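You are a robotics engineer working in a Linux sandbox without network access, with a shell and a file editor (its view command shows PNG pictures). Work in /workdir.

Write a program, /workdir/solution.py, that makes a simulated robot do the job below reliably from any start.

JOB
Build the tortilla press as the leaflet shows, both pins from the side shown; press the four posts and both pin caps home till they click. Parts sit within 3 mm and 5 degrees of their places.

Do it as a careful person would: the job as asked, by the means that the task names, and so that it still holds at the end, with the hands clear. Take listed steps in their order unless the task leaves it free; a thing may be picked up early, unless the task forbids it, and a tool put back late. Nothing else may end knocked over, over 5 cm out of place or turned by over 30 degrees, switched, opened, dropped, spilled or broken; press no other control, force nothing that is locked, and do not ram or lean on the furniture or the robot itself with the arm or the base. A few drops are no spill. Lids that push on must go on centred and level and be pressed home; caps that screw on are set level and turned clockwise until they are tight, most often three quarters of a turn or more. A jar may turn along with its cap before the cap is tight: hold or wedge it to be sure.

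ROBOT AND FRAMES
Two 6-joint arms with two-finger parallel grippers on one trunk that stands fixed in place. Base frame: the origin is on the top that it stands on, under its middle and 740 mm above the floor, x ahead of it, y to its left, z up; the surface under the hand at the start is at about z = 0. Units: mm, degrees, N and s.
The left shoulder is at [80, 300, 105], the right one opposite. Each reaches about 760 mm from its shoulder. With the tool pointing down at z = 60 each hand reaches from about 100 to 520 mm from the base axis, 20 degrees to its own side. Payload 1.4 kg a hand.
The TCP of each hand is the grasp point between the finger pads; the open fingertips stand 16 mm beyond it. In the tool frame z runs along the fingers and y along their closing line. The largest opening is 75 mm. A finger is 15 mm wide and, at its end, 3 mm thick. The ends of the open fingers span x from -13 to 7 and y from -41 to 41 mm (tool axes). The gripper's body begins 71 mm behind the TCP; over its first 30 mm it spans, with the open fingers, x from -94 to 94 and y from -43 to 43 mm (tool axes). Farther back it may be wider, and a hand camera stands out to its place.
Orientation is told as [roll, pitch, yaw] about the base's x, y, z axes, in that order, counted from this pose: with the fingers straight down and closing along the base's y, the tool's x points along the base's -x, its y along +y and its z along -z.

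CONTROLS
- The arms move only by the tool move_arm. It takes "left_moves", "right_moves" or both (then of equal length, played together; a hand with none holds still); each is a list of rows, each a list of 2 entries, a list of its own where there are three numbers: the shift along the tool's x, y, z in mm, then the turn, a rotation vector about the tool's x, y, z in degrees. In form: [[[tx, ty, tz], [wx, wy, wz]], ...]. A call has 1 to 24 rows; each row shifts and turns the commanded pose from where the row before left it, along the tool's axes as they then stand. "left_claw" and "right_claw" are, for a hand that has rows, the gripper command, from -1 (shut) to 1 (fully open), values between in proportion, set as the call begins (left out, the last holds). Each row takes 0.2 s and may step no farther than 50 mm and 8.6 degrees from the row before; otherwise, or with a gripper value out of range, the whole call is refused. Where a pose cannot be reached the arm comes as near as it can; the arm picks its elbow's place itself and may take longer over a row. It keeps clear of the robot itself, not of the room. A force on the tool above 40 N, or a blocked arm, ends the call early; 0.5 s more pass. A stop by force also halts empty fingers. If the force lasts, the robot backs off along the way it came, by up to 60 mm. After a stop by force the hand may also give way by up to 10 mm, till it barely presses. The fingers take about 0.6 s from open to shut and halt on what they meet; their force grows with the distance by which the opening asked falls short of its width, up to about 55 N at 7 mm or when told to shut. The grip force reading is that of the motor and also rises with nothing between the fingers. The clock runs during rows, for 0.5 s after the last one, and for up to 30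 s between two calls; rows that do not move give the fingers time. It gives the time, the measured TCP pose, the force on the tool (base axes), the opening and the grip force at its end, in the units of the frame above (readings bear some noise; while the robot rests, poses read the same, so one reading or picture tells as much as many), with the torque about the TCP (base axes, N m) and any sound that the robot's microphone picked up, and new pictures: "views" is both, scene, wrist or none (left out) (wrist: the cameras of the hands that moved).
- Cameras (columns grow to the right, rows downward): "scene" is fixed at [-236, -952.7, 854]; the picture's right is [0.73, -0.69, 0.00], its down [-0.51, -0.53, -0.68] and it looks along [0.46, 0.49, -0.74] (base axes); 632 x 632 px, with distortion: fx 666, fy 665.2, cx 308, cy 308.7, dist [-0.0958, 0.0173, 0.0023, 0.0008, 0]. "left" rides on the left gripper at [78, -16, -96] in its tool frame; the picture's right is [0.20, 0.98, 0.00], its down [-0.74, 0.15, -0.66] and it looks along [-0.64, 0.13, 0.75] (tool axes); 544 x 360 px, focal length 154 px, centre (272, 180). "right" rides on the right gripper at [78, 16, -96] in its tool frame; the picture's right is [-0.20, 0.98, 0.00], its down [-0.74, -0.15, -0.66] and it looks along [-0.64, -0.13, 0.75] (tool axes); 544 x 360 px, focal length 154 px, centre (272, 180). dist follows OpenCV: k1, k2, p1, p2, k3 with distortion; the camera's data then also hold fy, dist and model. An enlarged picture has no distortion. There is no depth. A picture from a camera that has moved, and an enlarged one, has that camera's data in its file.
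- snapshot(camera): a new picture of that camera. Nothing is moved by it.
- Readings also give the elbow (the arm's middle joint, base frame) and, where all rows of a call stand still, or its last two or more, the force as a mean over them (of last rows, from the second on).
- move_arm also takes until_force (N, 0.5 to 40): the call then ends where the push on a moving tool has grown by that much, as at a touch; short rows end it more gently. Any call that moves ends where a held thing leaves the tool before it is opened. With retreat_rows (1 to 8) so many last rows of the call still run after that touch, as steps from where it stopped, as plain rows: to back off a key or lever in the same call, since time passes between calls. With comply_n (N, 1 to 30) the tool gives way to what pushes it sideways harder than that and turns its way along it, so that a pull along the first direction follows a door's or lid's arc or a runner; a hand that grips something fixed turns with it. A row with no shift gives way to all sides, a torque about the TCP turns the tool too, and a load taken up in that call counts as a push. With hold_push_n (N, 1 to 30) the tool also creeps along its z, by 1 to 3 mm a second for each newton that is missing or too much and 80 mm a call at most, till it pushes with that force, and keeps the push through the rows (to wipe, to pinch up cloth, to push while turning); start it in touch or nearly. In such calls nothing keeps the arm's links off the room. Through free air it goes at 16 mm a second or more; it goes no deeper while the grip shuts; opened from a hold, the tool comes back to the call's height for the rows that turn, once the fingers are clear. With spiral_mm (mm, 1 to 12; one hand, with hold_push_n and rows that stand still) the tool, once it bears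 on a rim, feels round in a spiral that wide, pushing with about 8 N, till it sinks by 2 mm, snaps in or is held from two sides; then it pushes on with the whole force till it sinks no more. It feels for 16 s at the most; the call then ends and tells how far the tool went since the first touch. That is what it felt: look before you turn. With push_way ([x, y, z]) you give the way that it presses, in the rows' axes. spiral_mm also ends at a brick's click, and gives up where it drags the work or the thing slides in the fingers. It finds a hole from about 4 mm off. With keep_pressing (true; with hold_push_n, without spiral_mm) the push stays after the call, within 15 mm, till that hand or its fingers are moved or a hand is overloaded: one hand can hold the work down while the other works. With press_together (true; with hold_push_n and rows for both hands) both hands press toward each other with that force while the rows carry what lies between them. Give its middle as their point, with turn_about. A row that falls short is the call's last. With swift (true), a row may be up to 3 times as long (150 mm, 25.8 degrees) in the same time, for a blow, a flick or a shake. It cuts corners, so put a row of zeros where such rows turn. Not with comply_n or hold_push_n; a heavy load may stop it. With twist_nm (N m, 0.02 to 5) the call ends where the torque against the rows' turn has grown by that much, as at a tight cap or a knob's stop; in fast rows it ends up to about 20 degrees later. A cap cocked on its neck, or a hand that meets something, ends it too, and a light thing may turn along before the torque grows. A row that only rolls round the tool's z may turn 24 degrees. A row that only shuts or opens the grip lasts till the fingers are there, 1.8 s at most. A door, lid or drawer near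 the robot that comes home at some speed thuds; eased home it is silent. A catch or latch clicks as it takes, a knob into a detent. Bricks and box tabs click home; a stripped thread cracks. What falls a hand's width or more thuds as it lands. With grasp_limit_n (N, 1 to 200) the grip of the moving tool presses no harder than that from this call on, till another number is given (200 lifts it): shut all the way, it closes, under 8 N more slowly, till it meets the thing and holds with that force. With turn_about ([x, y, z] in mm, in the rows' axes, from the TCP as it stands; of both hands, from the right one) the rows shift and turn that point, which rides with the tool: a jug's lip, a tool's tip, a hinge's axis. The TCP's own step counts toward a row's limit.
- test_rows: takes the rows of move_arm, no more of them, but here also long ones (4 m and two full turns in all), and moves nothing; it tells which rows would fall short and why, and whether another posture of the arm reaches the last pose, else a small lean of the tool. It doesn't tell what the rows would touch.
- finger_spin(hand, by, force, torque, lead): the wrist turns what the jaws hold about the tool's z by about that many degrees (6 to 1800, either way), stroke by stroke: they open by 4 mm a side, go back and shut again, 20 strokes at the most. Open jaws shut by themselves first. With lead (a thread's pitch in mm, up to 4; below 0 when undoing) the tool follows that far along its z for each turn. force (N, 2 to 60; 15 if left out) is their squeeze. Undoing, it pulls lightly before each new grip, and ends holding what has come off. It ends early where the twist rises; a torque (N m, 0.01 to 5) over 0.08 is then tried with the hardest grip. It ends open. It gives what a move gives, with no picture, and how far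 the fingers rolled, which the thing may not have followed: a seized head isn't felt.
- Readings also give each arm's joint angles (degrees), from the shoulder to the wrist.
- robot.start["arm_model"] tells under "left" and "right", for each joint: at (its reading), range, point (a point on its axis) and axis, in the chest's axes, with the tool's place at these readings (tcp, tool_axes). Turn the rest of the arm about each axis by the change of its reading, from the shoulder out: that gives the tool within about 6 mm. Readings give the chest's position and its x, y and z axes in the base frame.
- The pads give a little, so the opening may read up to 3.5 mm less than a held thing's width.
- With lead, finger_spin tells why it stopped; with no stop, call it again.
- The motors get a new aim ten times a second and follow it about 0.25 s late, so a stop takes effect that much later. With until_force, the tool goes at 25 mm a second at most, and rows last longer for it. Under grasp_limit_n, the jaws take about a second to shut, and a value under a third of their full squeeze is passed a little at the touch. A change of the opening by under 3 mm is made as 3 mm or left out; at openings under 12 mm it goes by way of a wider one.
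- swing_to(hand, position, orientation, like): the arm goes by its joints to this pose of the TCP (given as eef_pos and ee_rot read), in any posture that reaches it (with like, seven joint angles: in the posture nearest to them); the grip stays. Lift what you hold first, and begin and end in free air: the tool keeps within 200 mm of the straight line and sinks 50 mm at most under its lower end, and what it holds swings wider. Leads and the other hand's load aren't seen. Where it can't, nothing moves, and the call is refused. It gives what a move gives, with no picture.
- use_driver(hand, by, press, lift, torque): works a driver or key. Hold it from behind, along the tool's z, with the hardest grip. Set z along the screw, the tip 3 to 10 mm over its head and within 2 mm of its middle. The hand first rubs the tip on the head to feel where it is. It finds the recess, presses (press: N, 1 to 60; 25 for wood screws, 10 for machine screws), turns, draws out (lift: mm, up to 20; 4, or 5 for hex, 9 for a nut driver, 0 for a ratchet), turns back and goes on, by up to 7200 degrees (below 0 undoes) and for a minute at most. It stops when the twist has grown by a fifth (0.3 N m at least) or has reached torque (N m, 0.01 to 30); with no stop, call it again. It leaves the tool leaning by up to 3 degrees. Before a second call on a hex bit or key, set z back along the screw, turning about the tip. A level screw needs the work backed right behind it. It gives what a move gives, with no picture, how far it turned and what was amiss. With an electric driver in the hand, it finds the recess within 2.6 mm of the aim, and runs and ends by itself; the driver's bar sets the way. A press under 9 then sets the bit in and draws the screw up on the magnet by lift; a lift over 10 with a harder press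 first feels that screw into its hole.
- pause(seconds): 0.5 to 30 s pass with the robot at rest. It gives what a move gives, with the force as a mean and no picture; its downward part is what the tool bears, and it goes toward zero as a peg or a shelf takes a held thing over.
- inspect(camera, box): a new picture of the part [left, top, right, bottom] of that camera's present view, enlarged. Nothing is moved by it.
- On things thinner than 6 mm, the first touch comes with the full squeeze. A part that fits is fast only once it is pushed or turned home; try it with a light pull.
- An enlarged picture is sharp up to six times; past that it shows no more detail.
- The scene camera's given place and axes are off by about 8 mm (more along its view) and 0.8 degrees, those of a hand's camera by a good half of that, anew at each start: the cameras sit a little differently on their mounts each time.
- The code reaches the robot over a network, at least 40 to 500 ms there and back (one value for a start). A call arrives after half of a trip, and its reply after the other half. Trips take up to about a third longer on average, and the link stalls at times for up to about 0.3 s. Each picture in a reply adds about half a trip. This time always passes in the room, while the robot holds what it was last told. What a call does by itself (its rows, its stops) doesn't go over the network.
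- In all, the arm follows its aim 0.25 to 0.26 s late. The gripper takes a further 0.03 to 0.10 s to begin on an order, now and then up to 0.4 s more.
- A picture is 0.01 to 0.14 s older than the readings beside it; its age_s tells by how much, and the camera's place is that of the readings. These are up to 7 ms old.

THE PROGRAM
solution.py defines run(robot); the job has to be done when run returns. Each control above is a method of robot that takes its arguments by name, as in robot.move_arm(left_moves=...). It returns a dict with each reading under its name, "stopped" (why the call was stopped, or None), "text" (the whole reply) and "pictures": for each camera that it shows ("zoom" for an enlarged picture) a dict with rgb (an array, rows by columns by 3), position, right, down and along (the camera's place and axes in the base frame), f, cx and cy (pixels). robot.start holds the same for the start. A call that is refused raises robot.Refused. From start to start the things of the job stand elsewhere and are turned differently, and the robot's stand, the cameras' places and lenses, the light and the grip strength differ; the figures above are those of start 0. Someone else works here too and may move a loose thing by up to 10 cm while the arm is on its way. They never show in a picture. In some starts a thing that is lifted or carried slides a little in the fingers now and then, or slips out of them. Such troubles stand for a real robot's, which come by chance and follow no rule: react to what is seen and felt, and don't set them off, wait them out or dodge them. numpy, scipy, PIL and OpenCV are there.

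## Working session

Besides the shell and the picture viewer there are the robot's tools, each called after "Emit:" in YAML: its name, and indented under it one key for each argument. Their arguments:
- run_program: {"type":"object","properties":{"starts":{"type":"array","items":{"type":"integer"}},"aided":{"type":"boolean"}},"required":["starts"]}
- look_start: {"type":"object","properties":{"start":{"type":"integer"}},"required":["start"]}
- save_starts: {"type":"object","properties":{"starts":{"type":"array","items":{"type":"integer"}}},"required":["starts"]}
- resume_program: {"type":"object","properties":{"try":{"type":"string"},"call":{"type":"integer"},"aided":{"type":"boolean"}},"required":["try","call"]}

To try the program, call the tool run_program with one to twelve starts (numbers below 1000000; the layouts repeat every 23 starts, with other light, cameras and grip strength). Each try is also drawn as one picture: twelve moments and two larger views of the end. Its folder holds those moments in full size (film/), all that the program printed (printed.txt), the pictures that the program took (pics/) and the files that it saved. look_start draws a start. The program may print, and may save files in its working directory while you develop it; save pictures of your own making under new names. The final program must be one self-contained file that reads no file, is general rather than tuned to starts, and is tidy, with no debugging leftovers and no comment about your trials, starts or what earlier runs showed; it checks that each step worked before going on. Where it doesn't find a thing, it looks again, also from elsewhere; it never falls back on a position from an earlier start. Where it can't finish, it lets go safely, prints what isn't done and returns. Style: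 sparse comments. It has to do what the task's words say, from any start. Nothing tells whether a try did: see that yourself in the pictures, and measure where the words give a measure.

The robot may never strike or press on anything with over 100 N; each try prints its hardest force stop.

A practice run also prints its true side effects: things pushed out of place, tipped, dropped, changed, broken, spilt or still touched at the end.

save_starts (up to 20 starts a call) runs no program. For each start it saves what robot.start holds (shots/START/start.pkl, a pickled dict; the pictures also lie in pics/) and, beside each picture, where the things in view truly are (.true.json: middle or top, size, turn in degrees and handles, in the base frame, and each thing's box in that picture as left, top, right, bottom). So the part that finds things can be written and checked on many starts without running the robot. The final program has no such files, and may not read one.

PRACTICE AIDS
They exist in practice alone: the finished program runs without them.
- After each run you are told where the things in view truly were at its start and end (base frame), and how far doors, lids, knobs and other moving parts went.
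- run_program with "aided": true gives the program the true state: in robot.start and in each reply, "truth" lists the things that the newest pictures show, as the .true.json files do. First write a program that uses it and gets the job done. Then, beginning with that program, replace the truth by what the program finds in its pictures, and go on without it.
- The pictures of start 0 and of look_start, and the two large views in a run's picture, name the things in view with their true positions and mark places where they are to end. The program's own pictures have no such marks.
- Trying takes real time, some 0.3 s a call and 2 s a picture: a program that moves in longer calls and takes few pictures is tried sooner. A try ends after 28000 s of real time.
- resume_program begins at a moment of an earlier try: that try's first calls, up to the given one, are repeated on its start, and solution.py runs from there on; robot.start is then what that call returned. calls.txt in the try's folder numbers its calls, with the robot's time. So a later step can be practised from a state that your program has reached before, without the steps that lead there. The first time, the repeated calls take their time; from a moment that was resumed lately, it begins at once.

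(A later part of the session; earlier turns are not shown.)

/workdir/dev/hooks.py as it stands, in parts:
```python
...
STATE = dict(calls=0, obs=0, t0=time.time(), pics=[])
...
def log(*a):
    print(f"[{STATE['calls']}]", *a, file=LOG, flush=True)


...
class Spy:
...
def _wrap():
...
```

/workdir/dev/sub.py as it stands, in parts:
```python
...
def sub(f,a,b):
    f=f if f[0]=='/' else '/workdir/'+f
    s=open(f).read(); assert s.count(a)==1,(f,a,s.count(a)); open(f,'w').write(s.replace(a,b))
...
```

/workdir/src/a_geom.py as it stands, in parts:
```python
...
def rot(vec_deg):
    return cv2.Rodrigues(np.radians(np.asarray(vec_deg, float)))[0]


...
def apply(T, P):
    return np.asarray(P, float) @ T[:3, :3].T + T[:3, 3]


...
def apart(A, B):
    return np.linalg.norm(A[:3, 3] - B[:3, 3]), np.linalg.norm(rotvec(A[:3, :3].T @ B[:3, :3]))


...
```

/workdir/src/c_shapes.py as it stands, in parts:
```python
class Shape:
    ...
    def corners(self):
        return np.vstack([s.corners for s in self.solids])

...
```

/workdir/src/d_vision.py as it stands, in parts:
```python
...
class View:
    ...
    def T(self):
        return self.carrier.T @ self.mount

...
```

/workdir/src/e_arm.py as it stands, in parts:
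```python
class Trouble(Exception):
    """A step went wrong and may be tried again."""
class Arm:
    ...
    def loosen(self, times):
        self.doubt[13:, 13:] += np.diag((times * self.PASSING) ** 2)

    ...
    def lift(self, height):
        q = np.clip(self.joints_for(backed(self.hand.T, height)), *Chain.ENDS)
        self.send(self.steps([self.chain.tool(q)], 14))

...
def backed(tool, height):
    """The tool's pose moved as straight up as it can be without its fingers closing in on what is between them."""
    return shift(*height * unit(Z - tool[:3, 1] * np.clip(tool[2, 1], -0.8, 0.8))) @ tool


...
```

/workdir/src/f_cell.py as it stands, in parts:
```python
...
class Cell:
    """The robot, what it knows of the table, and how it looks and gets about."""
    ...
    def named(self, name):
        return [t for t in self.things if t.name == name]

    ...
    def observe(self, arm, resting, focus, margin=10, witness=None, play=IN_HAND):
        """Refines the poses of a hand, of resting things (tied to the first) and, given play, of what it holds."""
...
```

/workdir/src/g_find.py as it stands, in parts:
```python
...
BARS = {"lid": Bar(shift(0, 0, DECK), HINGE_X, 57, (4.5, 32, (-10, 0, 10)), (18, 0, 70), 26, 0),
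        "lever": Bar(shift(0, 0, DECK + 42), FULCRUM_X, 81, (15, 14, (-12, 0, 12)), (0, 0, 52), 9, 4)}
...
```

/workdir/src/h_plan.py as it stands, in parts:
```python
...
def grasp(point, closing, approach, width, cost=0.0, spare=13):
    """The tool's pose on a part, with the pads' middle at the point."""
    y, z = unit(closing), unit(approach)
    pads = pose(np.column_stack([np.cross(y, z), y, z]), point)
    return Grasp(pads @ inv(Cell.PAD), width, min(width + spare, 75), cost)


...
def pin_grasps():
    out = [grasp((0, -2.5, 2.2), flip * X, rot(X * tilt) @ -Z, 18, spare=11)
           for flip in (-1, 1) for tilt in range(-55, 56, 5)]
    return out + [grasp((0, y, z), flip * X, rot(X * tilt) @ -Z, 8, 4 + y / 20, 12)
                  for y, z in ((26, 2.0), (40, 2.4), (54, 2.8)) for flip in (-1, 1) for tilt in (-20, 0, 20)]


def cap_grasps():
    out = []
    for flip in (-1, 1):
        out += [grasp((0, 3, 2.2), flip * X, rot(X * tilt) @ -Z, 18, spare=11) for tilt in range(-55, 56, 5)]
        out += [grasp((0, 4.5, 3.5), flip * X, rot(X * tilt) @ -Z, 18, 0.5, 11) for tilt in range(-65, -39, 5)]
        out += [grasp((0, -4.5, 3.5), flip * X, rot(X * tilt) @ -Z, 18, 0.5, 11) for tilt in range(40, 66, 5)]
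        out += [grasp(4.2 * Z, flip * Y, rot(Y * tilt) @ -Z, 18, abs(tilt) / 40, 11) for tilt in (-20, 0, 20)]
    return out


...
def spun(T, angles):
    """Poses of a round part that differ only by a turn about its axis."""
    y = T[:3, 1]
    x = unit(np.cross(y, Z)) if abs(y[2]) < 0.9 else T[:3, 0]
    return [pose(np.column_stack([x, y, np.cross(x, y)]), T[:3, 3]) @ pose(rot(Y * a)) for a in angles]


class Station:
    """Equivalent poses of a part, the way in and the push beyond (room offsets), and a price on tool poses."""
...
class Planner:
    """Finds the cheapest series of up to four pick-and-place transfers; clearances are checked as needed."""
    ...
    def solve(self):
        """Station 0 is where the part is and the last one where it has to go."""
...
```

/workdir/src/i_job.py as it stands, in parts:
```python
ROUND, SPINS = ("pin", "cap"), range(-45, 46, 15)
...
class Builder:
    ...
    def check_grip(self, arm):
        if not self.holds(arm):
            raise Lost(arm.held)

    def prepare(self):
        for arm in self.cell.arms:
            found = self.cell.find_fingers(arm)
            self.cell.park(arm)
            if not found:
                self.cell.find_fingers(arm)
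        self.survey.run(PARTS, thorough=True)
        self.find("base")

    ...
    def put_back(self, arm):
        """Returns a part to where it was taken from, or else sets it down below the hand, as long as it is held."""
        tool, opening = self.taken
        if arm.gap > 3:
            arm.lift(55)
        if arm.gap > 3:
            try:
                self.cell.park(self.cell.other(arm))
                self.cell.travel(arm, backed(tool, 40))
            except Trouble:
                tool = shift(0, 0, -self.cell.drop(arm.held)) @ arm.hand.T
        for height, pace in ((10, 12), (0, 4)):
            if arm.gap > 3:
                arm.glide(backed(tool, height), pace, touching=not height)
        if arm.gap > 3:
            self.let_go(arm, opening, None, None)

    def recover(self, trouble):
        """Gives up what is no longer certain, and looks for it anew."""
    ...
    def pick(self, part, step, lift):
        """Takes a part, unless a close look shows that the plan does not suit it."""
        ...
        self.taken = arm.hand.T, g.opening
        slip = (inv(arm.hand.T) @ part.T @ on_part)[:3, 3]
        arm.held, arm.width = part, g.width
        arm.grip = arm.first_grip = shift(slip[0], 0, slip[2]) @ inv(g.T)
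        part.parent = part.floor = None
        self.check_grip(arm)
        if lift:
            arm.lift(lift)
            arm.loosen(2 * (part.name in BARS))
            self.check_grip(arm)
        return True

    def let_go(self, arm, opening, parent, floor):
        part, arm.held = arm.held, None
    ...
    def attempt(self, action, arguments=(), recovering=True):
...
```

```bash
cd /workdir; cat src/f_cell.py
```

```text
def table_grid(step):
    x, y = np.meshgrid(np.arange(-60, 760, step), np.arange(-860, 860, step))
    return np.column_stack([x.ravel(), y.ravel(), np.zeros(x.size)])


Match = namedtuple("Match", "merit agreed seen worst")


class Lost(Trouble):
    def __init__(self, thing):
        super().__init__(f"the {thing.name} is not seen where it was expected")
        self.thing = thing


class Part(Thing):
    """A thing that rests on the table or on its parent, with the doubt about its pose (room axes)."""
    STILL = np.array([1.5, 1.5, 0.2, 0.15, 0.15, 0.6])
    PUT = np.array([2.5, 2.5, 0.3, 0.5, 0.5, 3.0])

    def __init__(self, name, shape, T=None, parent=None):
        super().__init__(name, shape, T)
        self.parent, self.doubt, self.floor, self.built = parent, self.PUT, None, False

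    def middle(self):
        C = self.shape.corners()
        return apply(self.T, (C.min(0) + C.max(0)) / 2)

    def corners(self):
        return apply(self.T, self.shape.corners())

    def level(self):
        if self.floor is not None:
            up = self.T[:3, np.abs(self.T[2, :3]).argmax()]
            up, c = up * np.sign(up[2]), self.middle()
            if self.name == "pin":
                up = unit(Z - self.T[:3, 1] * (self.T[2, 1] + np.radians(PIN_SLOPE)))
            self.T = pose(rot(unit(np.cross(up, Z)) * np.degrees(np.arccos(min(up[2], 1)))), c) @ shift(*-c) @ self.T
        low = self.corners()[:, 2].min()
        if self.floor is not None or low < 3:
            self.T = shift(0, 0, (self.floor or 0) - low) @ self.T


class Cell:
    """The robot, what it knows of the table, and how it looks and gets about."""
    IN_HAND = np.array([2.0, 0.4, 2.0, 1.2, 3.0, 1.0])
    PAD = shift(-0.5, 0, 9)

    def __init__(self, robot):
        self.robot, self.things, self.clicks = robot, [], 0
        self.pictures = dict(robot.start["pictures"])
        self.arms = [Arm(self, side) for side in ("left", "right")]
        self.scene = Thing("scene camera", T=camera_pose(self.picture("scene")))
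        stand = Shape().solid(beam(0 * Z, 85 * Z, 54)).solid(beam((0, 0, 60), (-180, 0, 720), 27))
        for arm in self.arms:
            foot = arm.chain.foot * (1, 1, 0)
            stand.solid(foot + corners_of((-35, -104, 30), (34, 104, 58)))
        self.stand = Thing("stand", stand, np.eye(4))
        eye, along = self.scene.T[:3, 3], self.scene.T[:3, 2]
        grid, self.rests = table_grid(30), {}
        centre = eye - along * eye[2] / along[2]
        self.keep_in_sight(grid[(np.linalg.norm(grid - centre, axis=1) < 400) & (grid[:, 0] > 60)])

    def picture(self, camera):
        if camera not in self.pictures:
            self.pictures[camera] = self.robot.snapshot(camera=camera)["pictures"][camera]
        return self.pictures[camera]

    def named(self, name):
        return [t for t in self.things if t.name == name]

    def other(self, arm):
        return self.arms[self.arms[0] is arm]

    def move(self, **call):
        reply = self.robot.move_arm(**call)
        for arm in self.arms:
            arm.take_readings(reply)
        return self.listen(reply)

    def push(self, pushes, force):
        """Each hand holds its pose and pushes at its point along its direction; true if the robot does so."""
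        ends = {arm: (arm.aim, arm.chain.tool(np.clip(arm.loaded(T, point, force * way), *Chain.ENDS)))
                for arm, (T, point, way) in pushes.items()}
        shares = eased(min(max(apart(*pair)[0] for pair in ends.values()) / 6, 20))
        reply = self.move(**{arm.side + "_moves": arm.rows_to([between(*pair, s) for s in shares])
                             for arm, pair in ends.items()})
        last = re.search(r"out of reach.*?row (\d+)", reply["text"])
        for arm, pair in ends.items():
            if reply["stopped"]:
                arm.aim = arm.read
            elif last:
                arm.aim = between(*pair, np.append(0, shares)[int(last[1]) - 1:][:2].mean())
        return not (reply["stopped"] or last)

    def press(self, pushes):
        """Pushes harder and harder, then lets off; true if something clicked."""
        clicks = self.clicks
        for force in range(2, 51, 4):
            going = self.push(pushes, force)
            log('  press', force, *[(twist(inv(T) @ arm.hand.T).round(1), arm.force) for arm, (T, _, _) in pushes.items()])
            if not going or self.clicks > clicks:
                break
        self.push(pushes, 0)
        return self.clicks > clicks

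    def listen(self, reply):
        self.clicks += any("heard" in line and ("snap" in line or "click" in line)
                           for line in reply["text"].lower().splitlines())
        return reply

    def carry(self, thing, T, but=()):
        """Gives a thing a new pose and takes along what lies on it."""
        change, thing.T = T @ inv(thing.T), T
        for t in self.things:
            if t.parent is thing and t not in but:
                self.carry(t, change @ t.T, but)

    def screens(self, eye):
        for arm in self.arms:
            arm.dress()
        out = [(self.stand, 3)] + [(t, 0.7) for t in self.things]
        out += [(arm.hand, 0.9 if arm is eye else 3) for arm in self.arms]
        return out + [(arm.limbs, 3) for arm in self.arms if arm is not eye]

    def view(self, eye, picture):
        """eye is an arm, or None for the scene camera."""
        return View(picture, eye.hand if eye else self.scene, eye.mount if eye else np.eye(4), self.screens(eye))

    def enlarge(self, eye, box):
        reply = self.robot.inspect(camera=eye.side if eye else "scene", box=[int(v) for v in box])
        return self.listen(reply)["pictures"]["zoom"]

    def frame(self, eye, points, margin):
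        """The box round some points in a camera's plain picture, that picture's size, and its pixels per mm."""
        p = self.picture(eye.side if eye else "scene")
        size = np.array(p["rgb"].shape[1::-1])
        C = apply(inv(eye.hand.T @ eye.mount if eye else self.scene.T), points)
        depth = np.maximum(C[:, 2:], 30)
        xy = C[:, :2] / depth
        xy = xy * (1 + p.get("dist", [0])[0] * np.minimum((xy ** 2).sum(1, keepdims=True), 1))
        lo, hi = (np.clip(p["f"] * v + (p["cx"], p["cy"]), 0, size)
                  for v in ((xy - margin / depth).min(0), (xy + margin / depth).max(0)))
        return lo, hi, size, p["f"] / np.median(depth)

    def zoom(self, eye, points, margin=10):
        lo, hi, size, _ = self.frame(eye, points, margin)
        half = size / 2 * max(1 / 6, *((hi - lo) / size))
        middle = np.clip((lo + hi) / 2, half, size - half)
        return self.view(eye, self.enlarge(eye, [*(middle - half), *(middle + half)]))

    def mosaic(self, eye, points, detail):
        """One picture of some points, put together from enlarged ones, with about so many pixels per mm."""
        lo, hi, size, plain = self.frame(eye, points, 0)
        counts = np.ceil((hi - lo + 1) / size * np.clip(0.9 * detail / plain, 1, 6)).astype(int)
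        half = size / 2 * np.clip(1.06 * ((hi - lo) / counts / size).max(), 1 / 6, 1)
        middles = [np.clip(lo + (hi - lo) * (np.array(at) + 0.5) / counts, half, size - half)
                   for at in np.ndindex(*counts)]
        tiles = [self.enlarge(eye, [*(middle - half), *(middle + half)]) for middle in middles]
        f = np.median([t["f"] for t in tiles])
        spans = np.array([(np.array([(0, 0), size]) - (t["cx"], t["cy"])) * f / t["f"] for t in tiles])
        origin = spans[:, 0].min(0)
        rgb = np.zeros((*np.int32(spans[:, 1].max(0) - origin)[::-1], 3), np.uint8)
        for t, span in zip(tiles, spans):
            scale = f / t["f"]
            warp = np.column_stack([scale * np.eye(2), span[0] - origin + (scale - 1) / 2])
            cv2.warpAffine(np.ascontiguousarray(t["rgb"]), warp, rgb.shape[1::-1], rgb, cv2.INTER_LINEAR,
                           cv2.BORDER_TRANSPARENT)
        return self.view(eye, dict(rgb=rgb, f=f, cx=-origin[0], cy=-origin[1]))

    def witness(self, eye, thing, focus, margin):
        """A further view with its camera fitted to the thing, or None if it shows too little of that."""
        view = self.zoom(eye, focus, margin)
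        camera = view.carrier = Thing(T=view.carrier.T)
        spreads = [(shift(*thing.middle()), np.hypot(thing.doubt, (4, 4, 3, 0.4, 0.4, 0.7)))]
        spreads += [(eye.hand.T, eye.spread())] if eye else []
        camera.T = thing.T @ inv(search([view], thing, spreads)) @ camera.T
        share, count = fit([(view, thing)], [camera], [Tie(None, camera, *spreads[0])])[0]
        return view if share > 0.65 and share * count > 40 else None

    def observe(self, arm, resting, focus, margin=10, witness=None, play=IN_HAND):
        """Refines the poses of a hand, of resting things (tied to the first) and, given play, of what it holds."""
        views = [self.zoom(arm, focus, margin + 2 * np.linalg.norm(arm.spread()[:3]))] + [witness] * bool(witness)
        for thing in resting:
            thing.level()
        hidden = [t for t in resting if all(len(view.samples(t)[0]) < 16 for view in views)]
        if hidden == resting and arm.held:
            return
        resting = [t for t in resting[:-1] if t not in hidden] + resting[-1:]
        everything = self.things + [view.carrier for view in views]
        before, results = [t.T for t in everything], []
        for times in (1, 2.5, 5):
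            results.append((self.match(arm, views, resting, times, play), [(t.T, t.covariance) for t in everything]))
            for t, T in zip(everything, before):
                t.T = T
            if results[-1][0].agreed > 0.76:
                break
        match, state = max(results, key=lambda r: r[0].merit)
        if match.seen < 0.5:
            raise Lost(match.worst)
        for t, (T, covariance) in zip(everything, state):
            t.T, t.covariance = T, covariance
        arm.learn()
        for thing in resting:
            thing.doubt = np.minimum(thing.doubt, Part.STILL if thing.floor is not None else 1.5)

    def match(self, arm, views, resting, times, play):
        """Fits all poses with so many times the usual doubt; what strays far has to fit the better for it."""
        root, held, cameras = resting[0], [arm.held] * bool(arm.held and play.any()), [view.carrier for view in views]
        spreads = {t: (shift(*t.middle()), t.doubt * (times, times, 1, 1, 1, times)) for t in resting}
        ties = [Tie(None, root, *spreads[root]), Tie(None, arm.hand, arm.hand.T, arm.spread())]
        ties += [Tie(root, camera, spreads[root][0], (3, 3, 3, 0.5, 0.5, 0.5)) for camera in cameras[1:]]
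        loose, in_hand = [Tie(root, t, *spreads[t]) for t in resting[1:]], times * play
        if held:
            loose.append(Tie(arm.hand, Thing(T=arm.hand.T @ arm.first_grip), arm.hand.T @ self.PAD, in_hand))
            loose[-1].b = arm.held
        T = search(views[:1], root, [spreads[root], (arm.hand.T, arm.spread() * (0.8 + 0.4 * times))])
        arm.set_hand(root.T @ inv(T) @ arm.hand.T)
        was = root.T
        fit([(view, root) for view in views], [root] + cameras, ties)
        root.T, now = was, root.T
        self.carry(root, now)
        arm.set_hand(arm.hand.T)
        for thing in resting[1:]:
            self.carry(thing, search(views, thing, [(shift(*thing.middle()), spreads[thing][1])], 600))
        if held:
            arm.held.T = search(views, arm.held, [(arm.hand.T @ self.PAD, in_hand)], 900)
        things, was = resting + held, [t.T for t in resting]
        quality = fit([(view, thing) for view in views for thing in things], things + cameras, ties + loose, 4.0)
        for thing, T in zip(resting, was):
            thing.T, now = T, thing.T
            self.carry(thing, now, resting)
        if not held:
            arm.set_hand(arm.hand.T)
        shares, counts = np.reshape(quality, (len(views), len(things), 2)).T
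        seen = (shares * np.minimum(1, shares * counts / 15)).max(1)
        seen = np.minimum(seen, [lengthwise(views, t, t.name == "lever") + 0.08 for t in things])
        agreed = np.minimum(np.average(shares, 1, np.minimum(counts, 50) + 1e-6), seen)
        strain = sum(((times * tie.strain()) ** 2).sum() for tie in ties[:1] + loose)
        return Match(agreed.sum() - min(0.008 * strain, 0.25), agreed.min(), seen.min(), things[seen.argmin()])

    def gaps(self, centres, radii, ignore=()):
        """How far each ball is from the table and the things on it."""
        out = centres[:, 2] - radii
        for thing in self.things + [self.stand]:
            if thing not in ignore:
                P = apply(inv(thing.T), centres)
                for solid in thing.shape.solids:
                    if (((P - solid.centre) ** 2).sum(1) < (solid.radius + radii + 30) ** 2).any():
                        out = np.minimum(out, solid.distance(P) - radii)
        return out

    def drop(self, part, way=-Z):
        """How far a part can go before it touches something."""
        P = apply(part.T, part.shape.edges[::10, :3])
        return next((d for d in range(0, 400, 2) if self.gaps(P + d * way, np.zeros(len(P)), [part]).min() < 0), 0)

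    def room(self, arm, T, gap, ignore=(), q=None):
        """The clearance of each ball of the arm as a multiple of what it should have."""
        q = arm.rough_joints(T) if q is None else q
        centres, radii = arm.balls(T, gap, q)
        needed = np.minimum(1.3 + 0.07 * np.linalg.norm(centres - apply(T, self.PAD[:3, 3]), axis=1), 16)
        needed[:24] = 2.0
        gaps, (shoulder, elbow) = self.gaps(centres, radii, ignore), arm.bones(q)[:2]
        P, axis = centres[:-Arm.LIMB_BALLS] - shoulder, unit(elbow - shoulder)
        own = np.linalg.norm(P - np.outer(np.maximum(P @ axis, 0), axis), axis=1) - radii[:len(P)] - 40
        gaps[:len(P)] = np.minimum(gaps[:len(P)], own)
        return gaps / needed

    @staticmethod
    def spacing(a, b):
        return (np.linalg.norm(a[0][:, None] - b[0], axis=2) - a[1][:, None] - b[1]).min()

    def freedom(self, arm, q, gap):
        T, other = arm.true_pose(q, arm.errors), self.other(arm)
        free = self.room(arm, T, gap, [arm.held], q)
        free[:24] /= 5
        free = [free.min()]
        mine, theirs = arm.balls(T, gap, q), other.balls(other.hand.T, other.gap, other.q)
        if arm.held:
            P = np.vstack([arm.held.shape.edges[::14, :3], arm.held.shape.corners()])
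            load = apply(T @ arm.grip, P), np.zeros(len(P))
            free.append(self.gaps(*load, [arm.held]).min() / 12)
            mine = np.vstack([mine[0], load[0]]), np.concatenate([mine[1], load[1]])
        return min(*free, self.spacing(mine, theirs) / 30)

    def raised(self, arm, q, up, back):
        T = arm.chain.tool(q)
        out = (T[:3, 3] - arm.chain.foot) * (1, 1, 0)
        inward = unit(out) * min(back, max(np.linalg.norm(out) - 230, 0))
        return np.clip(arm.chain.joints(shift(*(up * Z - inward)) @ T), Chain.LOW + (1, 1, 12, 1, 1, 1), Chain.HIGH - 1)

    def route(self, arm, goal, gap):
        """A way by the joints that keeps clear of everything known, or None."""
        ends = [self.freedom(arm, q, gap) for q in (arm.q, goal)]
        best = (0.55, None)
        for up, back in ((0, 0), (30, 0), (65, 15), (60, 110), (110, 60), (120, 200), (190, 130), (200, 300)):
            path = [arm.q] + [self.raised(arm, q, up, back) for q in (arm.q, goal) if up] + [goal]
            Q = np.vstack([np.linspace(a, b, 2 + int(np.abs((b - a) * (1, 1, 1, 0.5, 0.5, 0.4)).max() / 2.5))[1:]
                           for a, b in zip(path, path[1:])])
            least = 9
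            for q in Q[:-1]:
                wanted = min(1.5, *(max(0.8 * e, 0.05) + np.abs(q - p).max() / 25 for e, p in zip(ends, (arm.q, goal))))
                least = min(least, (self.freedom(arm, q, gap) - min(0, *ends)) / wanted)
                if least < best[0]:
                    break
            if least > best[0] and "would meet" not in arm.objection(Q):
                best = least, path
            if best[0] >= 1:
                break
        return best[1]

    def rise(self, arm):
        """Lifts an empty hand till its fingers could shut on nothing."""
        height = max(range(0, 71, 10),
                     key=lambda h: min(self.freedom(arm, arm.rough_joints(backed(arm.hand.T, h)), 0), 1))
        if height:
            arm.lift(height)

    def travel(self, arm, goal, gap=None):
        """Goes to a pose or to joint angles."""
        goal = arm.joints_for(goal) if goal.ndim == 2 else goal
        if arm.chain.slack(goal) < -3:
            raise Trouble(f"the {arm.side} hand cannot reach its aim")
        if gap is not None and gap < arm.gap - 2:
            self.rise(arm)
        widest = max(arm.gap, gap or 0)
        path = self.route(arm, goal, widest)
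        if path is None:
            raise Trouble(f"the {arm.side} hand finds no free way")
        if arm.follow(path, gap)["stopped"] or apart(arm.read, arm.chain.tool(goal))[0] > 25:
            raise Trouble(f"the {arm.side} hand was stopped on its way")

    def parked(self, arm):
        return np.abs(self.rests[arm] - arm.q).max() < 5

    def park(self, arm):
        """Sends an arm to wait; the other one goes first if it bars the way."""
        if not self.parked(arm):
            try:
                self.travel(arm, self.rests[arm])
            except Trouble:
                for mover in (self.other(arm), arm):
                    self.travel(mover, self.rests[mover])

    def keep_in_sight(self, points):
        """Chooses for each arm a place to wait where it hides few of the points from the scene camera."""
        eye = self.scene.T[:3, 3]
        rays = (points - eye) / np.linalg.norm(points - eye, axis=1, keepdims=True)

        def cost(arm, q):
            centres, radii = arm.balls(arm.chain.tool(q), 75, q)
            hidden = ((centres - eye) ** 2).sum(1) - (rays @ (centres - eye).T) ** 2 < (radii + 10) ** 2
            return hidden.any(1).mean() + abs(q[0]) / 1500 + q[1] / 800

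        for arm in self.arms:
            choices = [np.array([swing * arm.sign, *bends, 0, 0.0])
                       for swing in range(55, 131, 15) for bends in ((-18, 105, 70), (0, 88, 69))]
            self.rests[arm] = min(choices, key=lambda q: cost(arm, q))

    def overlook(self, target, distance, ways=(-Z,), arms=None, showing=None):
        """Has a hand's camera look at a point in about one of the ways; it may have to show a thing's points."""
        sight = pose(rot(-Y * 14))
        leaning = [unit(way + lean * side) for way in ways for lean in (0.02, 0.3, 0.6, 1.0) for side in spokes(way, 8)]
        poses = np.array([pose(np.column_stack([x, np.cross(z, x), z]), target - far * distance * z) @ inv(sight)
                          for far in (1, 0.8) for z in leaning for x in spokes(z, 12)])
        choices = []
        for arm in arms or self.arms:
            q = arm.rough_joints(poses @ shift(*-arm.mount[:3, 3]))
            slack, probe = arm.chain.slack(q), self.view(arm, self.picture(arm.side))
            probe.screens = [(t, margin) for t, margin in probe.screens if t is not arm.hand]
            facing = (poses[:, :3, :3] @ sight[:3, 2] @ np.transpose(ways)).max(1)
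            cost = 6 * (1 - facing) + np.abs(q - arm.q).max(1) / 400
            cost += np.maximum(15 - slack, 0) / 30 + 1 - np.linalg.norm(poses[:, :3, 3] - target, axis=1) / distance
            choices += [(c, arm, joints, probe) for c, joints in zip(cost[slack > 3], q[slack > 3])]
        for _, arm, q, probe in sorted(choices, key=lambda c: c[0])[:150 * len(ways)]:
            probe.carrier = Thing(T=arm.true_pose(q, arm.errors))
            if probe.carrier.T[2, 3] > 125 and (not showing or probe.shows(*showing).mean() > 0.85):
                if self.freedom(arm, q, arm.gap) > 2 and self.route(arm, q, arm.gap):
                    self.travel(arm, q)
                    return arm
        return None

    def find_fingers(self, arm):
        """Finds where the hand's camera truly sits from the outline of the fingers."""
        camera, sights = Thing(T=np.eye(4)), []
        for gap, half in ((75, 84), (24, 57)):
            if abs(arm.gap - gap) > 3:
                arm.set_gap(gap)
            p = self.picture(arm.side)
            box = [p["cx"] - half, p["cy"] - half / 1.5, p["cx"] + half, p["cy"] + half / 1.5]
            fingers = gripper_shape(arm.gap)
            fingers.solids = []
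            sights.append((View(self.enlarge(arm, box), camera, arm.mount), Thing("fingers", fingers, np.eye(4))))
        spread = (arm.mount, np.array([4.5, 4.5, 8, 0.4, 0.4, 0.4]))
        tie, results = Tie(None, camera, *spread), []
        for view, fingers in sights:
            camera.T = np.eye(4)
            camera.T = inv(search([view], fingers, [spread], 3000))
            results.append((min(share for share, _ in fit(sights, [camera], [tie], 8.0)), camera.T))
        share, T = max(results, key=lambda r: r[0])
        if share > 0.7:
            arm.mount = T @ arm.mount
        return share > 0.7
```

```bash
cd /workdir; cat src/e_arm.py; cat dev/b.sh; ls dev/*.py | tr '\n' ' '; cat dev/full.py dev/st.py
```

```text
class Trouble(Exception):
    """A step went wrong and may be tried again."""


class Arm:
    """Moves a hand in true poses; a filter learns from the pictures how these differ from the readings."""
    LASTING = [1.5, 1.5, 1.5, 2.5, 2.5, 2.5, 10, 10, 3, 0.25, 0.3, 0.7, 0.8]
    PASSING = np.array([0.3, 0.25, 0.3, 0.4, 0.4, 0.4])
    PLAY = np.array([0.12, 0.03, 0.04, 0.1, 0.1, 0.1])
    STIFFNESS = np.array([6, 6, 6, 0.26, 0.24, 0.24])
    LIMB_BALLS = 15

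    def __init__(self, cell, side):
        start = cell.robot.start
        self.cell, self.side, self.sign = cell, side, 1 if side == "left" else -1
        self.chain = Chain(start["arm_model"][side], np.array(start["chest position"]))
        self.errors = np.zeros(19)
        self.doubt = np.diag(np.concatenate([self.LASTING, self.PASSING]) ** 2)
        self.hand, self.limbs = Thing(side + " hand"), Thing(side + " arm", T=np.eye(4))
        self.held = self.grip = self.first_grip = self.width = self.q = self.gap = None
        self.take_readings(start)
        self.aim = self.read
        self.mount = inv(self.read) @ camera_pose(cell.picture(side))
        self.camera_y = -16 * self.sign

    def take_readings(self, reply):
        R = Rotation.from_euler("xyz", reply[self.side + "_ee_rot"], degrees=True).as_matrix() @ DOWN
        self.read = pose(R, reply[self.side + "_eef_pos"])
        self.force = np.array(reply[self.side + "_force"])
        q, gap = self.chain.joints(self.read), reply[self.side + "_finger_gap"]
        travel = 0 if self.q is None else np.linalg.norm(q - self.q)
        if travel > 0.25:
            keep = np.concatenate([np.ones(13), np.exp(-travel / 120 - (self.PLAY / self.PASSING) ** 2 / 2)])
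            self.errors *= keep
            self.doubt *= np.outer(keep, keep)
            self.doubt[13:, 13:] += np.diag((1 - keep[13:] ** 2) * self.PASSING ** 2)
        if self.gap is None or abs(gap - self.gap) > 0.15:
            self.gap, self.hand.shape = gap, gripper_shape(max(gap, 0))
        self.q = q
        self.set_hand(self.true_pose(q, self.errors))

    def set_hand(self, T):
        self.hand.T = T
        if self.held:
            self.held.T = T @ self.grip

    def joint_errors(self, q, errors):
        """Fixed offsets, passing ones, and the sag under the arm's weight."""
        moments = np.sin(np.radians(np.cumsum(q[1:4]) - [0, self.chain.bend, 0])) * [2.6, 2.5, 1.3]
        lever = np.cumsum(moments[::-1])[::-1]
        sideways = np.sin(np.radians(q[4])) * np.cos(np.radians(q[1:4].sum()))
        sag = errors[9:13] * [lever[0] - 3, lever[1] - 2, lever[2], sideways]
        return errors[:6] + errors[13:] + np.concatenate([[0], sag, [0]])

    def true_pose(self, q, errors):
        return shift(*errors[6:9]) @ self.chain.tool(q + self.joint_errors(q, errors))

    def joints_for(self, T):
        true = self.chain.joints(shift(*-self.errors[6:9]) @ T)
        return true - self.joint_errors(true - self.errors[:6], self.errors)

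    def rough_joints(self, T):
        return self.chain.joints(shift(*-self.errors[6:9]) @ T) - self.errors[:6]

    def sensitivity(self):
        back = inv(self.true_pose(self.q, self.errors))
        return np.column_stack([10 * twist(back @ self.true_pose(self.q, self.errors + 0.1 * d)) for d in np.eye(19)])

    def spread(self):
        J = self.sensitivity()
        return np.linalg.cholesky(J @ self.doubt @ J.T + 1e-4 * np.eye(6))

    def loosen(self, times):
        self.doubt[13:, 13:] += np.diag((times * self.PASSING) ** 2)

    def learn(self):
        """Takes in the hand's pose as just fitted."""
        J, seen = self.sensitivity(), self.hand.T
        if self.held:
            self.grip = inv(seen) @ self.held.T
            distance, angle = apart(inv(self.grip) @ Cell.PAD, inv(self.first_grip) @ Cell.PAD)
            if distance > 3.5 or angle > 4:
                self.first_grip = self.grip
        S = J @ self.doubt @ J.T + 1e-4 * np.eye(6)
        K = self.doubt @ J.T @ np.linalg.inv(S)
        for _ in range(2):
            self.errors = self.errors + K @ twist(inv(self.true_pose(self.q, self.errors)) @ seen)
        self.doubt = self.doubt - K @ (S - self.hand.covariance) @ K.T
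        self.loosen(0.1)
        self.set_hand(self.true_pose(self.q, self.errors))

    def bones(self, q):
        """Shoulder, elbow, the knee of the forearm, wrist, and the wrist's last motor."""
        q = q + self.errors[:6]
        b, swing = self.chain.bones(q) + self.errors[6:9], rot(Z * q[0])
        fore, last = ((swing @ rot(Y * q[1:k].sum()))[:, 0] for k in (3, 4))
        return b[0], b[1], b[1] - 55 * fore, b[2], b[3] - 45 * last

    def balls(self, T, gap, q):
        """Gripper and limbs as balls in the room."""
        own, (shoulder, elbow, knee, wrist, motor) = gripper_balls(int(round(gap)), self.camera_y), self.bones(q)
        limbs = np.linspace(shoulder, elbow, 8)[1:], np.linspace(knee, wrist, 7), motor
        centres = np.vstack([apply(T, own[:, :3]), *limbs])
        return centres, np.concatenate([own[:, 3], [42] * 6, [55, 52, 50], [45] * 5, [40]])

    def dress(self):
        shoulder, elbow, knee, wrist, motor = self.bones(self.q)
        s = self.limbs.shape = Shape().solid(beam(shoulder * (1, 1, 0), shoulder + 30 * Z, 54))
        for a, b, radius in ((shoulder, elbow, 46), (elbow, knee, 50), (knee, wrist, 46), (wrist, motor, 44)):
            s.solid(beam(a - 36 * unit(b - a), b + 36 * unit(b - a), radius))
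        s.solid(apply(self.hand.T, beam((-20, 0, -108), (98, self.camera_y * 1.2, -96), 16)))

    def rows_to(self, aims):
        rows = []
        for T in aims:
            step = twist(inv(self.aim) @ T)
            rows.append([step[:3].tolist(), step[3:].tolist()])
            self.aim = T
        return rows

    def objection(self, path):
        """What the robot says to a way through these joint angles; nothing moves."""
        aim, rows = self.aim, self.rows_to([self.chain.tool(q) for q in path[::-1 - (len(path) - 1) // 24][::-1]])
        self.aim = aim
        return self.cell.robot.test_rows(**{self.side + "_moves": rows})["text"]

    def can_hold(self, T):
        """The other arm counts only once it is parked."""
        text = self.objection([self.joints_for(T)])
        return "no clear posture" not in text or "other arm" in text and not self.cell.parked(self.cell.other(self))

    def send(self, aims, gap=None, touching=False, **options):
        """Runs through poses given as they are read."""
        if gap is not None:
            options[self.side + "_claw"] = float(np.clip(gap / 37.5 - 1, -1, 1))
        for i in range(0, len(aims), 24):
            reply = self.cell.move(**{self.side + "_moves": self.rows_to(aims[i:i + 24])}, **options)
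            if reply["stopped"] or "out of reach" in reply["text"]:
                break
        self.keep_track(reply, touching)
        return reply

    def keep_track(self, reply, touching):
        """The commanded pose is not told; in free air the readings scatter about it."""
        distance, angle = apart(self.aim, self.read)
        if reply["stopped"] or "out of reach" in reply["text"] or not touching and (distance > 3.5 or angle > 1.5):
            self.aim = self.read
        elif not touching:
            self.aim = between(self.aim, self.read, 0.2)

    def aim_for(self, T):
        q = self.joints_for(T)
        if self.chain.slack(q) < -3:
            raise Trouble(f"the {self.side} hand cannot reach its aim")
        return self.chain.tool(q)

    def loaded(self, T, point, force):
        """The angles to ask of the soft joints to hold a pose while a point of the hand pushes with a force."""
        q, point = self.joints_for(T), apply(inv(T), point)
        shifts = np.array([apply(self.chain.tool(q + d) - self.chain.tool(q - d), point) for d in np.eye(6)])
        return q + shifts / np.radians(2000) @ force / self.STIFFNESS

    def lines(self, poses, pace):
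        return self.steps(map(self.aim_for, poses), pace)

    def steps(self, ends, pace):
        aims = [self.aim]
        for end in ends:
            start, (distance, angle) = aims[-1], apart(aims[-1], end)
            aims += [between(start, end, s) for s in eased(max(distance / pace, angle / 6))]
        return aims[1:]

    def glide(self, T, pace=16, **options):
        return self.send(self.lines([T], pace), **options)

    def lift(self, height):
        q = np.clip(self.joints_for(backed(self.hand.T, height)), *Chain.ENDS)
        self.send(self.steps([self.chain.tool(q)], 14))

    def trace(self, poses, pace):
        return self.send(self.lines(poses, pace), touching=True)

    def arrive(self, T, back):
        """Always comes in from the same side, so that the lag of the joints repeats and is made up for."""
        around = 4 * unit(np.cross(Z, T[:3, 3] - self.chain.foot))
        if self.send(self.lines([shift(*(back + around)) @ T, shift(*0.3 * back) @ T, T], 12))["stopped"]:
            raise Trouble(f"the {self.side} hand was stopped")
        self.aim = self.read

    def settle(self, T, pace=16, within=2.5):
        for _ in range(3):
            if self.glide(T, pace)["stopped"]:
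                raise Trouble(f"the {self.side} hand was stopped")
            if apart(self.hand.T, T)[0] < within:
                return
        if apart(self.hand.T, T)[0] > 5:
            raise Trouble(f"the {self.side} hand does not get to its aim")

    def wiggle(self, end, sides, rows=18, period=6):
        """Goes to a pose given as it is read, circling by two sideways offsets that fade at the end."""
        k = np.arange(1, rows + 1)
        size, turn = np.minimum(1, np.minimum(k / 2, (rows - k) / 3)), 2 * np.pi * k / period
        offsets = np.outer(size * np.sin(turn), sides[0]) + np.outer(size * np.cos(turn), sides[1])
        return self.send([shift(*d) @ between(self.aim, end, s) for d, s in zip(offsets, k / rows)], touching=True)

    def follow(self, path, gap=None):
        path = [self.chain.joints(self.aim), *path[1:]]
        dense = np.vstack([np.linspace(a, b, 2 + int(np.abs(b - a).max() / 2)) for a, b in zip(path, path[1:])])
        poses = [self.chain.tool(q) for q in dense]
        pace = 32 if self.held else 44
        effort = [max(*np.divide(apart(A, B), (pace, 7.8)), np.abs(b - a).max() / 12)
                  for A, B, a, b in zip(poses, poses[1:], dense, dense[1:])]
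        length = np.concatenate([[0], np.cumsum(np.add(effort, 1e-6))])
        at = length[-1] * eased(length[-1])
        Q = np.column_stack([np.interp(at, length, j) for j in dense.T])
        return self.send([self.chain.tool(q) for q in Q], gap)

    def set_gap(self, gap):
        self.send([self.aim] * 2, gap, touching=True)


def backed(tool, height):
    """The tool's pose moved as straight up as it can be without its fingers closing in on what is between them."""
    return shift(*height * unit(Z - tool[:3, 1] * np.clip(tool[2, 1], -0.8, 0.8))) @ tool


def eased(length):
    """Fractions of a way that is so many full steps long, starting and ending gently."""
    n = 1
    while True:
        k = np.arange(n)
        steps = np.minimum(1, np.minimum(0.5 * (k + 1), 0.3 * (n - k)))
        if steps.sum() >= length:
            return np.cumsum(steps) / steps.sum()
        n += 1
#!/bin/sh
cd /workdir; cat src/*.py dev/hooks.py dev/$1.py > solution.py; python3 -m py_compile solution.py; rm -rf __pycache__
dev/c.py dev/cal1.py dev/cal2.py dev/cal3.py dev/col.py dev/data.py dev/dims.py dev/f1.py dev/f2.py dev/f3.py dev/f4.py dev/f5.py dev/f6.py dev/f7.py dev/f8.py dev/f9.py dev/fake.py dev/final_048.py dev/full.py dev/hooks.py dev/lay2.py dev/lf.py dev/m1.py dev/m2.py dev/m3.py dev/m4.py dev/m5.py dev/m6.py dev/m7.py dev/mk.py dev/off.py dev/ov.py dev/p1.py dev/p2.py dev/p3.py dev/p4.py dev/p5.py dev/p6.py dev/pk.py dev/pl.py dev/probe_base.py dev/ps.py dev/pv.py dev/q1.py dev/q2.py dev/q3.py dev/q4.py dev/q5.py dev/q6.py dev/q7.py dev/q8.py dev/r101.py dev/r127.py dev/r24.py dev/r24b.py dev/r45.py dev/r45b.py dev/rp.py dev/rs.py dev/rs_t.py dev/rv.py dev/s1.py dev/s2.py dev/sm.py dev/st.py dev/sub.py dev/t1.py dev/t2.py dev/t3.py dev/t4.py dev/t5.py dev/t6.py dev/t7.py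 dev/tm.py dev/u1.py dev/u10.py dev/u11.py dev/u12.py dev/u13.py dev/u2.py dev/u3.py dev/u4.py dev/u5.py dev/u6.py dev/u7.py dev/u8.py dev/u9.py dev/wrap.py _run = run
def run(robot):
    _wrap(); _points('fit_post', 'lay', 'review', 'fit_pin', 'fit_cap')
    try: _run(Spy(robot))
    except Exception: traceback.print_exc(file=sys.stdout); traceback.print_exc(file=LOG)
    log('END', f"{time.time() - STATE['t0']:.0f}s", f'cpu {time.process_time():.0f}s', 'MB', __import__('resource').getrusage(0).ru_maxrss // 1024)
_run = run
DROPS = [('tall post', 4), ('tall post', 4), (('lid', 'lever', 'lever'), 1), (('pin', 'cap'), 2)]
def run(robot):
    _wrap(); _points('fit_post', 'lay', 'review', 'fit_pin', 'fit_cap')
    rng = np.random.default_rng(int(1000 * np.abs(robot.start['left_force'] + robot.start['right_eef_pos']).sum()))
    plan, lifts = {}, {}
    for name, among in DROPS:
        name = name if isinstance(name, str) else name[rng.integers(len(name))]
        plan.setdefault(name, set()).add(int(rng.integers(among)))
    log('drop plan', plan)
    follow, pick, find = Arm.follow, Builder.pick, Builder.recover

    def pick2(self, part, step, lift):
        ok = pick(self, part, step, lift)
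        if ok and lift:
            k = lifts[part.name] = lifts.get(part.name, -1) + 1
            STATE['armed'] = k in plan.get(part.name, ())
        return ok

    def follow2(self, path, gap=None):
        if not (self.held and STATE.pop('armed', None)):
            return follow(self, path, gap)
        send = self.send
        def cut(aims, gap=None, **o):
            k = int(rng.integers(0, min(7, len(aims))))
            if k: send(aims[:k], gap)
            log('DROP', self.held.name, 'row', k, 'of', len(aims), self.held.middle().round())
            send([self.aim] * 3, min(self.gap + 14, 75), touching=True)
            reply = send([self.aim] * 3, 0, touching=True)
            self.aim = self.read; STATE['dropped'] = self.held.name
            return dict(reply, stopped='left the tool')
        self.send = cut
        try: return follow(self, path, gap)
        finally: del self.send

    def recover2(self, trouble):
        find(self, trouble)
        name = STATE.get('dropped')
        if name:
            log('FOUND', [(t.middle().round().tolist(), t.floor) for t in self.cell.named(name) if not t.built], 'TRUE', [(np.round(t['centre']).tolist(), round(t['yaw']), round(t['tilt'])) for t in STATE.get('truth', []) if NAMES.get(t['name'], t['name']) == name])

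    Arm.follow, Builder.pick, Builder.recover = follow2, pick2, recover2
    try: _run(Spy(robot))
    except Exception: traceback.print_exc(file=sys.stdout); traceback.print_exc(file=LOG)
    log('END', f"{time.time() - STATE['t0']:.0f}s", f'cpu {time.process_time():.0f}s', 'MB', __import__('resource').getrusage(0).ru_maxrss // 1024)
```

```bash
cd /workdir; cat dev/sub.py; cat dev/hooks.py | head -120; python3 - <<'E'
exec(open('/workdir/dev/sub.py').read())
sub('src/h_plan.py','grasp(4.2 * Z, flip * Y','grasp(5.6 * Z, flip * Y')
sub('src/i_job.py','''            arm.loosen(2 * (part.name in BARS))
            self.check_grip(arm)
''','''            arm.loosen(2 * (part.name in BARS))
            self.check_grip(arm)
        if lift and resting[0] not in (part, self.base):
            self.check_stayed(arm, resting[0], apply(planned, part.shape.corners()))
''')
sub('src/i_job.py','''    def prepare(self):
''','''    def check_stayed(self, arm, tray, focus):
        """A light tray could have come up with the part that was taken from it."""
        self.cell.observe(arm, [tray], focus, 70, play=np.zeros(6))

    def prepare(self):
''')
sub('src/i_job.py','''        tool, opening = self.taken
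        if arm.gap > 3:
            arm.lift(55)
        if arm.gap > 3:
''','''        tool, opening = self.taken
        away = apart(arm.hand.T, backed(tool, 40))[0] > 12
        if away and arm.gap > 3:
            arm.lift(55)
        if away and arm.gap > 3:
''')
E
git -C /workdir status 2>/dev/null | head -1; grep -n "check_stayed" src/*.py
```

```text
import re
def sub(f,a,b):
    f=f if f[0]=='/' else '/workdir/'+f
    s=open(f).read(); assert s.count(a)==1,(f,a,s.count(a)); open(f,'w').write(s.replace(a,b))
def rep(f,first,n,new):
    """replace n lines starting with the one that contains first"""
    f='/workdir/src/'+f; L=open(f).read().splitlines(True); k=[i for i,l in enumerate(L) if first in l]
    assert len(k)==1,(f,first,k); k=k[0]; ind=re.match(' *',L[k])[0]
    L[k:k+n]=[(ind+l if l else '')+'\n' for l in new.strip('\n').split('\n')]; open(f,'w').write(''.join(L))


import pickle, time, os, traceback, sys
np.set_printoptions(precision=2, suppress=True, linewidth=200)
LOG = open('log.txt', 'w')
STATE = dict(calls=0, obs=0, t0=time.time(), pics=[])
DUMP = True
cv2.setNumThreads(1)


def log(*a):
    print(f"[{STATE['calls']}]", *a, file=LOG, flush=True)


def _draw(view, things):
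    im = np.ascontiguousarray(view.rgb).copy()
    for t in things:
        s = view.samples(t, 5)
        if len(s[0]) < 1: continue
        tr = edge_rows(view, t, s, 0.8)[2]
        for u, w in zip(view.project(apply(t.T, s[0])), tr):
            cv2.circle(im, tuple(int(v) for v in u * 16), 14, (0, 255, 0) if w > .5 else (255, 0, 255), -1, cv2.LINE_AA, 4)
    return im


class Spy:
    def __init__(s, robot):
        s._r = robot; s.start = robot.start; s.Refused = robot.Refused

    def __getattr__(s, n):
        if n.startswith('_'): raise AttributeError(n)
        f = getattr(s._r, n)

        def g(**k):
            STATE['calls'] += 1
            r = f(**k)
            if n == 'move_arm':
                extra = [l for l in r['text'].split('\n') if not l.startswith(('left_', 'right_', 'chest', 't:', 'left joints', 'right joints'))]
                for h in ('left', 'right'):
                    if h + '_moves' in k:
                        log('   mv', h[0], len(k[h + '_moves']), 't', r['t'], r[h + '_eef_pos'], 'F', r[h + '_force'], 'gap', r[h + '_finger_gap'],
                            {a: np.round(b, 2).tolist() for a, b in k.items() if 'moves' not in a} or '', r['stopped'] or '', extra or '')
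            if n == 'test_rows' and ('meet' in r['text'] or 'no clear' in r['text'] or len(k) > 1): log('   test', *[(a[0], len(b)) for a, b in k.items()], r['text'][-150:])
            if n == 'inspect': STATE['pics'] = STATE['pics'][-3:] + [{a: b for a, b in r['pictures']['zoom'].items() if a != 'rgb'}]
            if r.get('truth'): STATE['truth'] = r['truth']
            return r
        return g

    def __getstate__(s): return {}


def _wrap():
    observe, match, zoom, solve, fingers = Cell.observe, Cell.match, Cell.zoom, Planner.solve, Cell.find_fingers
    os.makedirs('obs', exist_ok=True)
    seen = []

    def zoom2(self, *a, **k):
        v = zoom(self, *a, **k); seen.append(v); return v

    def match2(self, *a, **k):
        r = match(self, *a, **k); STATE['m'].append(f'{r.merit:.2f} {r.agreed:.2f} {r.seen:.2f} {r.worst.name}'); return r

    def observe2(self, arm, resting, focus, margin=10, witness=None, play=Cell.IN_HAND):
        seen.clear(); STATE['m'] = []; STATE['obs'] += 1
        things = resting + [arm.held] * bool(arm.held)
        was = [inv(arm.hand.T) @ t.T for t in things]
        if DUMP:
            with open(f"obs/{STATE['calls'] + 1:04d}.pkl", 'wb') as f: _P(f).dump((self, arm, resting, focus, margin, witness and witness.carrier))
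        try:
            return observe(self, arm, resting, focus, margin, witness, play)
        finally:
            log('obs', arm.side[0] + 'w' * bool(witness), STATE['m'], *[f"{t.name}: {twist(inv(w) @ inv(arm.hand.T) @ t.T).round(1)}" for t, w in zip(things, was)])
            for i, v in enumerate(seen + [witness] * bool(witness)):
                cv2.imwrite(f"obs/o{STATE['calls']:04d}_{i}.jpg", _draw(v, things)[:, :, ::-1], [1, 88])
            if DUMP:
                with open(f"obs/{STATE['calls']:04d}.pics", 'wb') as f: pickle.dump(STATE['pics'][-2:], f)

    def solve2(self):
        t = time.time(); steps = solve(self)
        log('plan', self.part.name, f'{self.total:.1f} {time.time() - t:.1f}s', *[describe(s) for s in steps])
        return steps

    def fingers2(self, arm):
        m = arm.mount; r = fingers(self, arm); log('fingers', arm.side, r, twist(inv(m) @ arm.mount)); return r

    examine, recover = Survey.examine, Builder.recover

    def examine2(self, view, *a, **k):
        t = time.time(); before = list(self.cell.things)
        with open(f"obs/v{STATE['calls']:04d}.pkl", 'wb') as f: _P(f).dump((self, view.carrier, view.mount, dict(f=view.f, cx=view.centre[0] + .5, cy=view.centre[1] + .5)))
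        cv2.imwrite(f"obs/v{STATE['calls']:04d}.png", view.rgb[:, :, ::-1])
        import fcntl
        with open('/tmp/off_lock%d' % (os.getpid() % 2 if view.size[0] > 1000 else os.getpid()), 'w') as lock:
            fcntl.flock(lock, fcntl.LOCK_EX); examine(self, view, *a, **k); view.distances = None
        log('examined', view.rgb.shape[:2], f'{time.time() - t:.0f}s', [(t.name, *t.middle().round()[:2].astype(int).tolist()) for t in self.cell.things if t not in before])
        cv2.imwrite(f"obs/o{STATE['calls']:04d}_s.jpg", _draw(view, self.cell.things)[:, :, ::-1], [1, 88])

    def recover2(self, trouble):
        log('TROUBLE', trouble, [f'{fr.name}:{fr.lineno}' for fr in traceback.extract_tb(trouble.__traceback__)])
        recover(self, trouble)

    Survey.examine, Builder.recover = examine2, recover2
    Cell.observe, Cell.match, Cell.zoom, Planner.solve, Cell.find_fingers = observe2, match2, zoom2, solve2, fingers2


def describe(s):
    a, b = s.source[1] @ s.grasp.T, s.target[1] @ s.grasp.T
    return f"| {s.arm.side[0]} w{s.grasp.width}/{s.grasp.opening} tilt {tilt_of(a) * np.sign(a[2, 0] + 1e-6):.0f}>{tilt_of(b) * np.sign(b[2, 0] + 1e-6):.0f} to {b[:3, 3].round()}"


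NAMES = {'press base': 'base', 'press lid': 'lid', 'press lever': 'lever', 'hinge pin': 'pin', 'pin cap': 'cap', 'pin board': 'board', 'post rack': 'rack', 'gift crate': 'crate', 'cactus jelly jar': 'jar', 'tortilla press leaflet': 'leaflet'}


def true_parts(truth):
    out = []
    for t in truth:
        n, (x, y, z), yaw = NAMES.get(t['name'], t['name']), t['centre'], t['yaw']
        if n not in KINDS: continue
        if n in POSTS:
            w, h, _ = POSTS[n]
src/i_job.py:39:    def check_stayed(self, arm, tray, focus):
src/i_job.py:132:            self.check_stayed(arm, resting[0], apply(planned, part.shape.corners()))
```

```bash
cd /workdir; cat > dev/u20.py <<'E'
def run(robot):
    _wrap()
    b = Builder(Cell(Spy(robot)))
    b.attempt(b.prepare)
    def trial(name, grasps, k):
        parts = [t for t in b.cell.named(name)]
        part = sorted(parts, key=lambda t: t.T[0, 3] + t.T[1, 3])[k % len(parts)]
        st = Station(spun(part.T, SPINS))
        room = b.cell.room
        b.cell.room = lambda *a, **k: np.maximum(room(*a, **k), np.where(np.arange(len(room(*a, **k))) < 24, 1, -9))
        step = Planner(b.cell, part, grasps, [st, st]).solve()[0]
        del b.cell.room
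        try:
            ok = b.pick(part, step, 38)
            log('RESULT', name, grasps[0].T[2, 3], 'picked', ok); print(name, grasps[0].T[2, 3].round(1), 'picked', ok)
            cv2.imwrite(f"t{STATE['calls']}.jpg", b.cell.robot.snapshot(camera=step.arm.side)['pictures'][step.arm.side]['rgb'][:, :, ::-1])
            raise Trouble('test')
        except Trouble as e:
            print('  ->', e)
            if str(e) != 'test':
                cv2.imwrite(f"t{STATE['calls']}.jpg", b.cell.robot.snapshot(camera=step.arm.side)['pictures'][step.arm.side]['rgb'][:, :, ::-1])
            b.recover(e); b.failed = []
    def ends(z): return [grasp(z * Z, f * Y, rot(Y * t) @ -Z, 18, 0, 11) for f in (-1, 1) for t in (-20, 20)]
    for name, g, k in (('cap', ends(5.6), 0), ('cap', ends(5.6), 1), ('pin', pin_grasps(), 0), ('cap', ends(0.5), 0), ('cap', ends(0.5), 1)):
        try: trial(name, g, k)
        except Exception: traceback.print_exc(file=sys.stdout)
E
sh dev/b.sh u20
```

```text
(no output)
```

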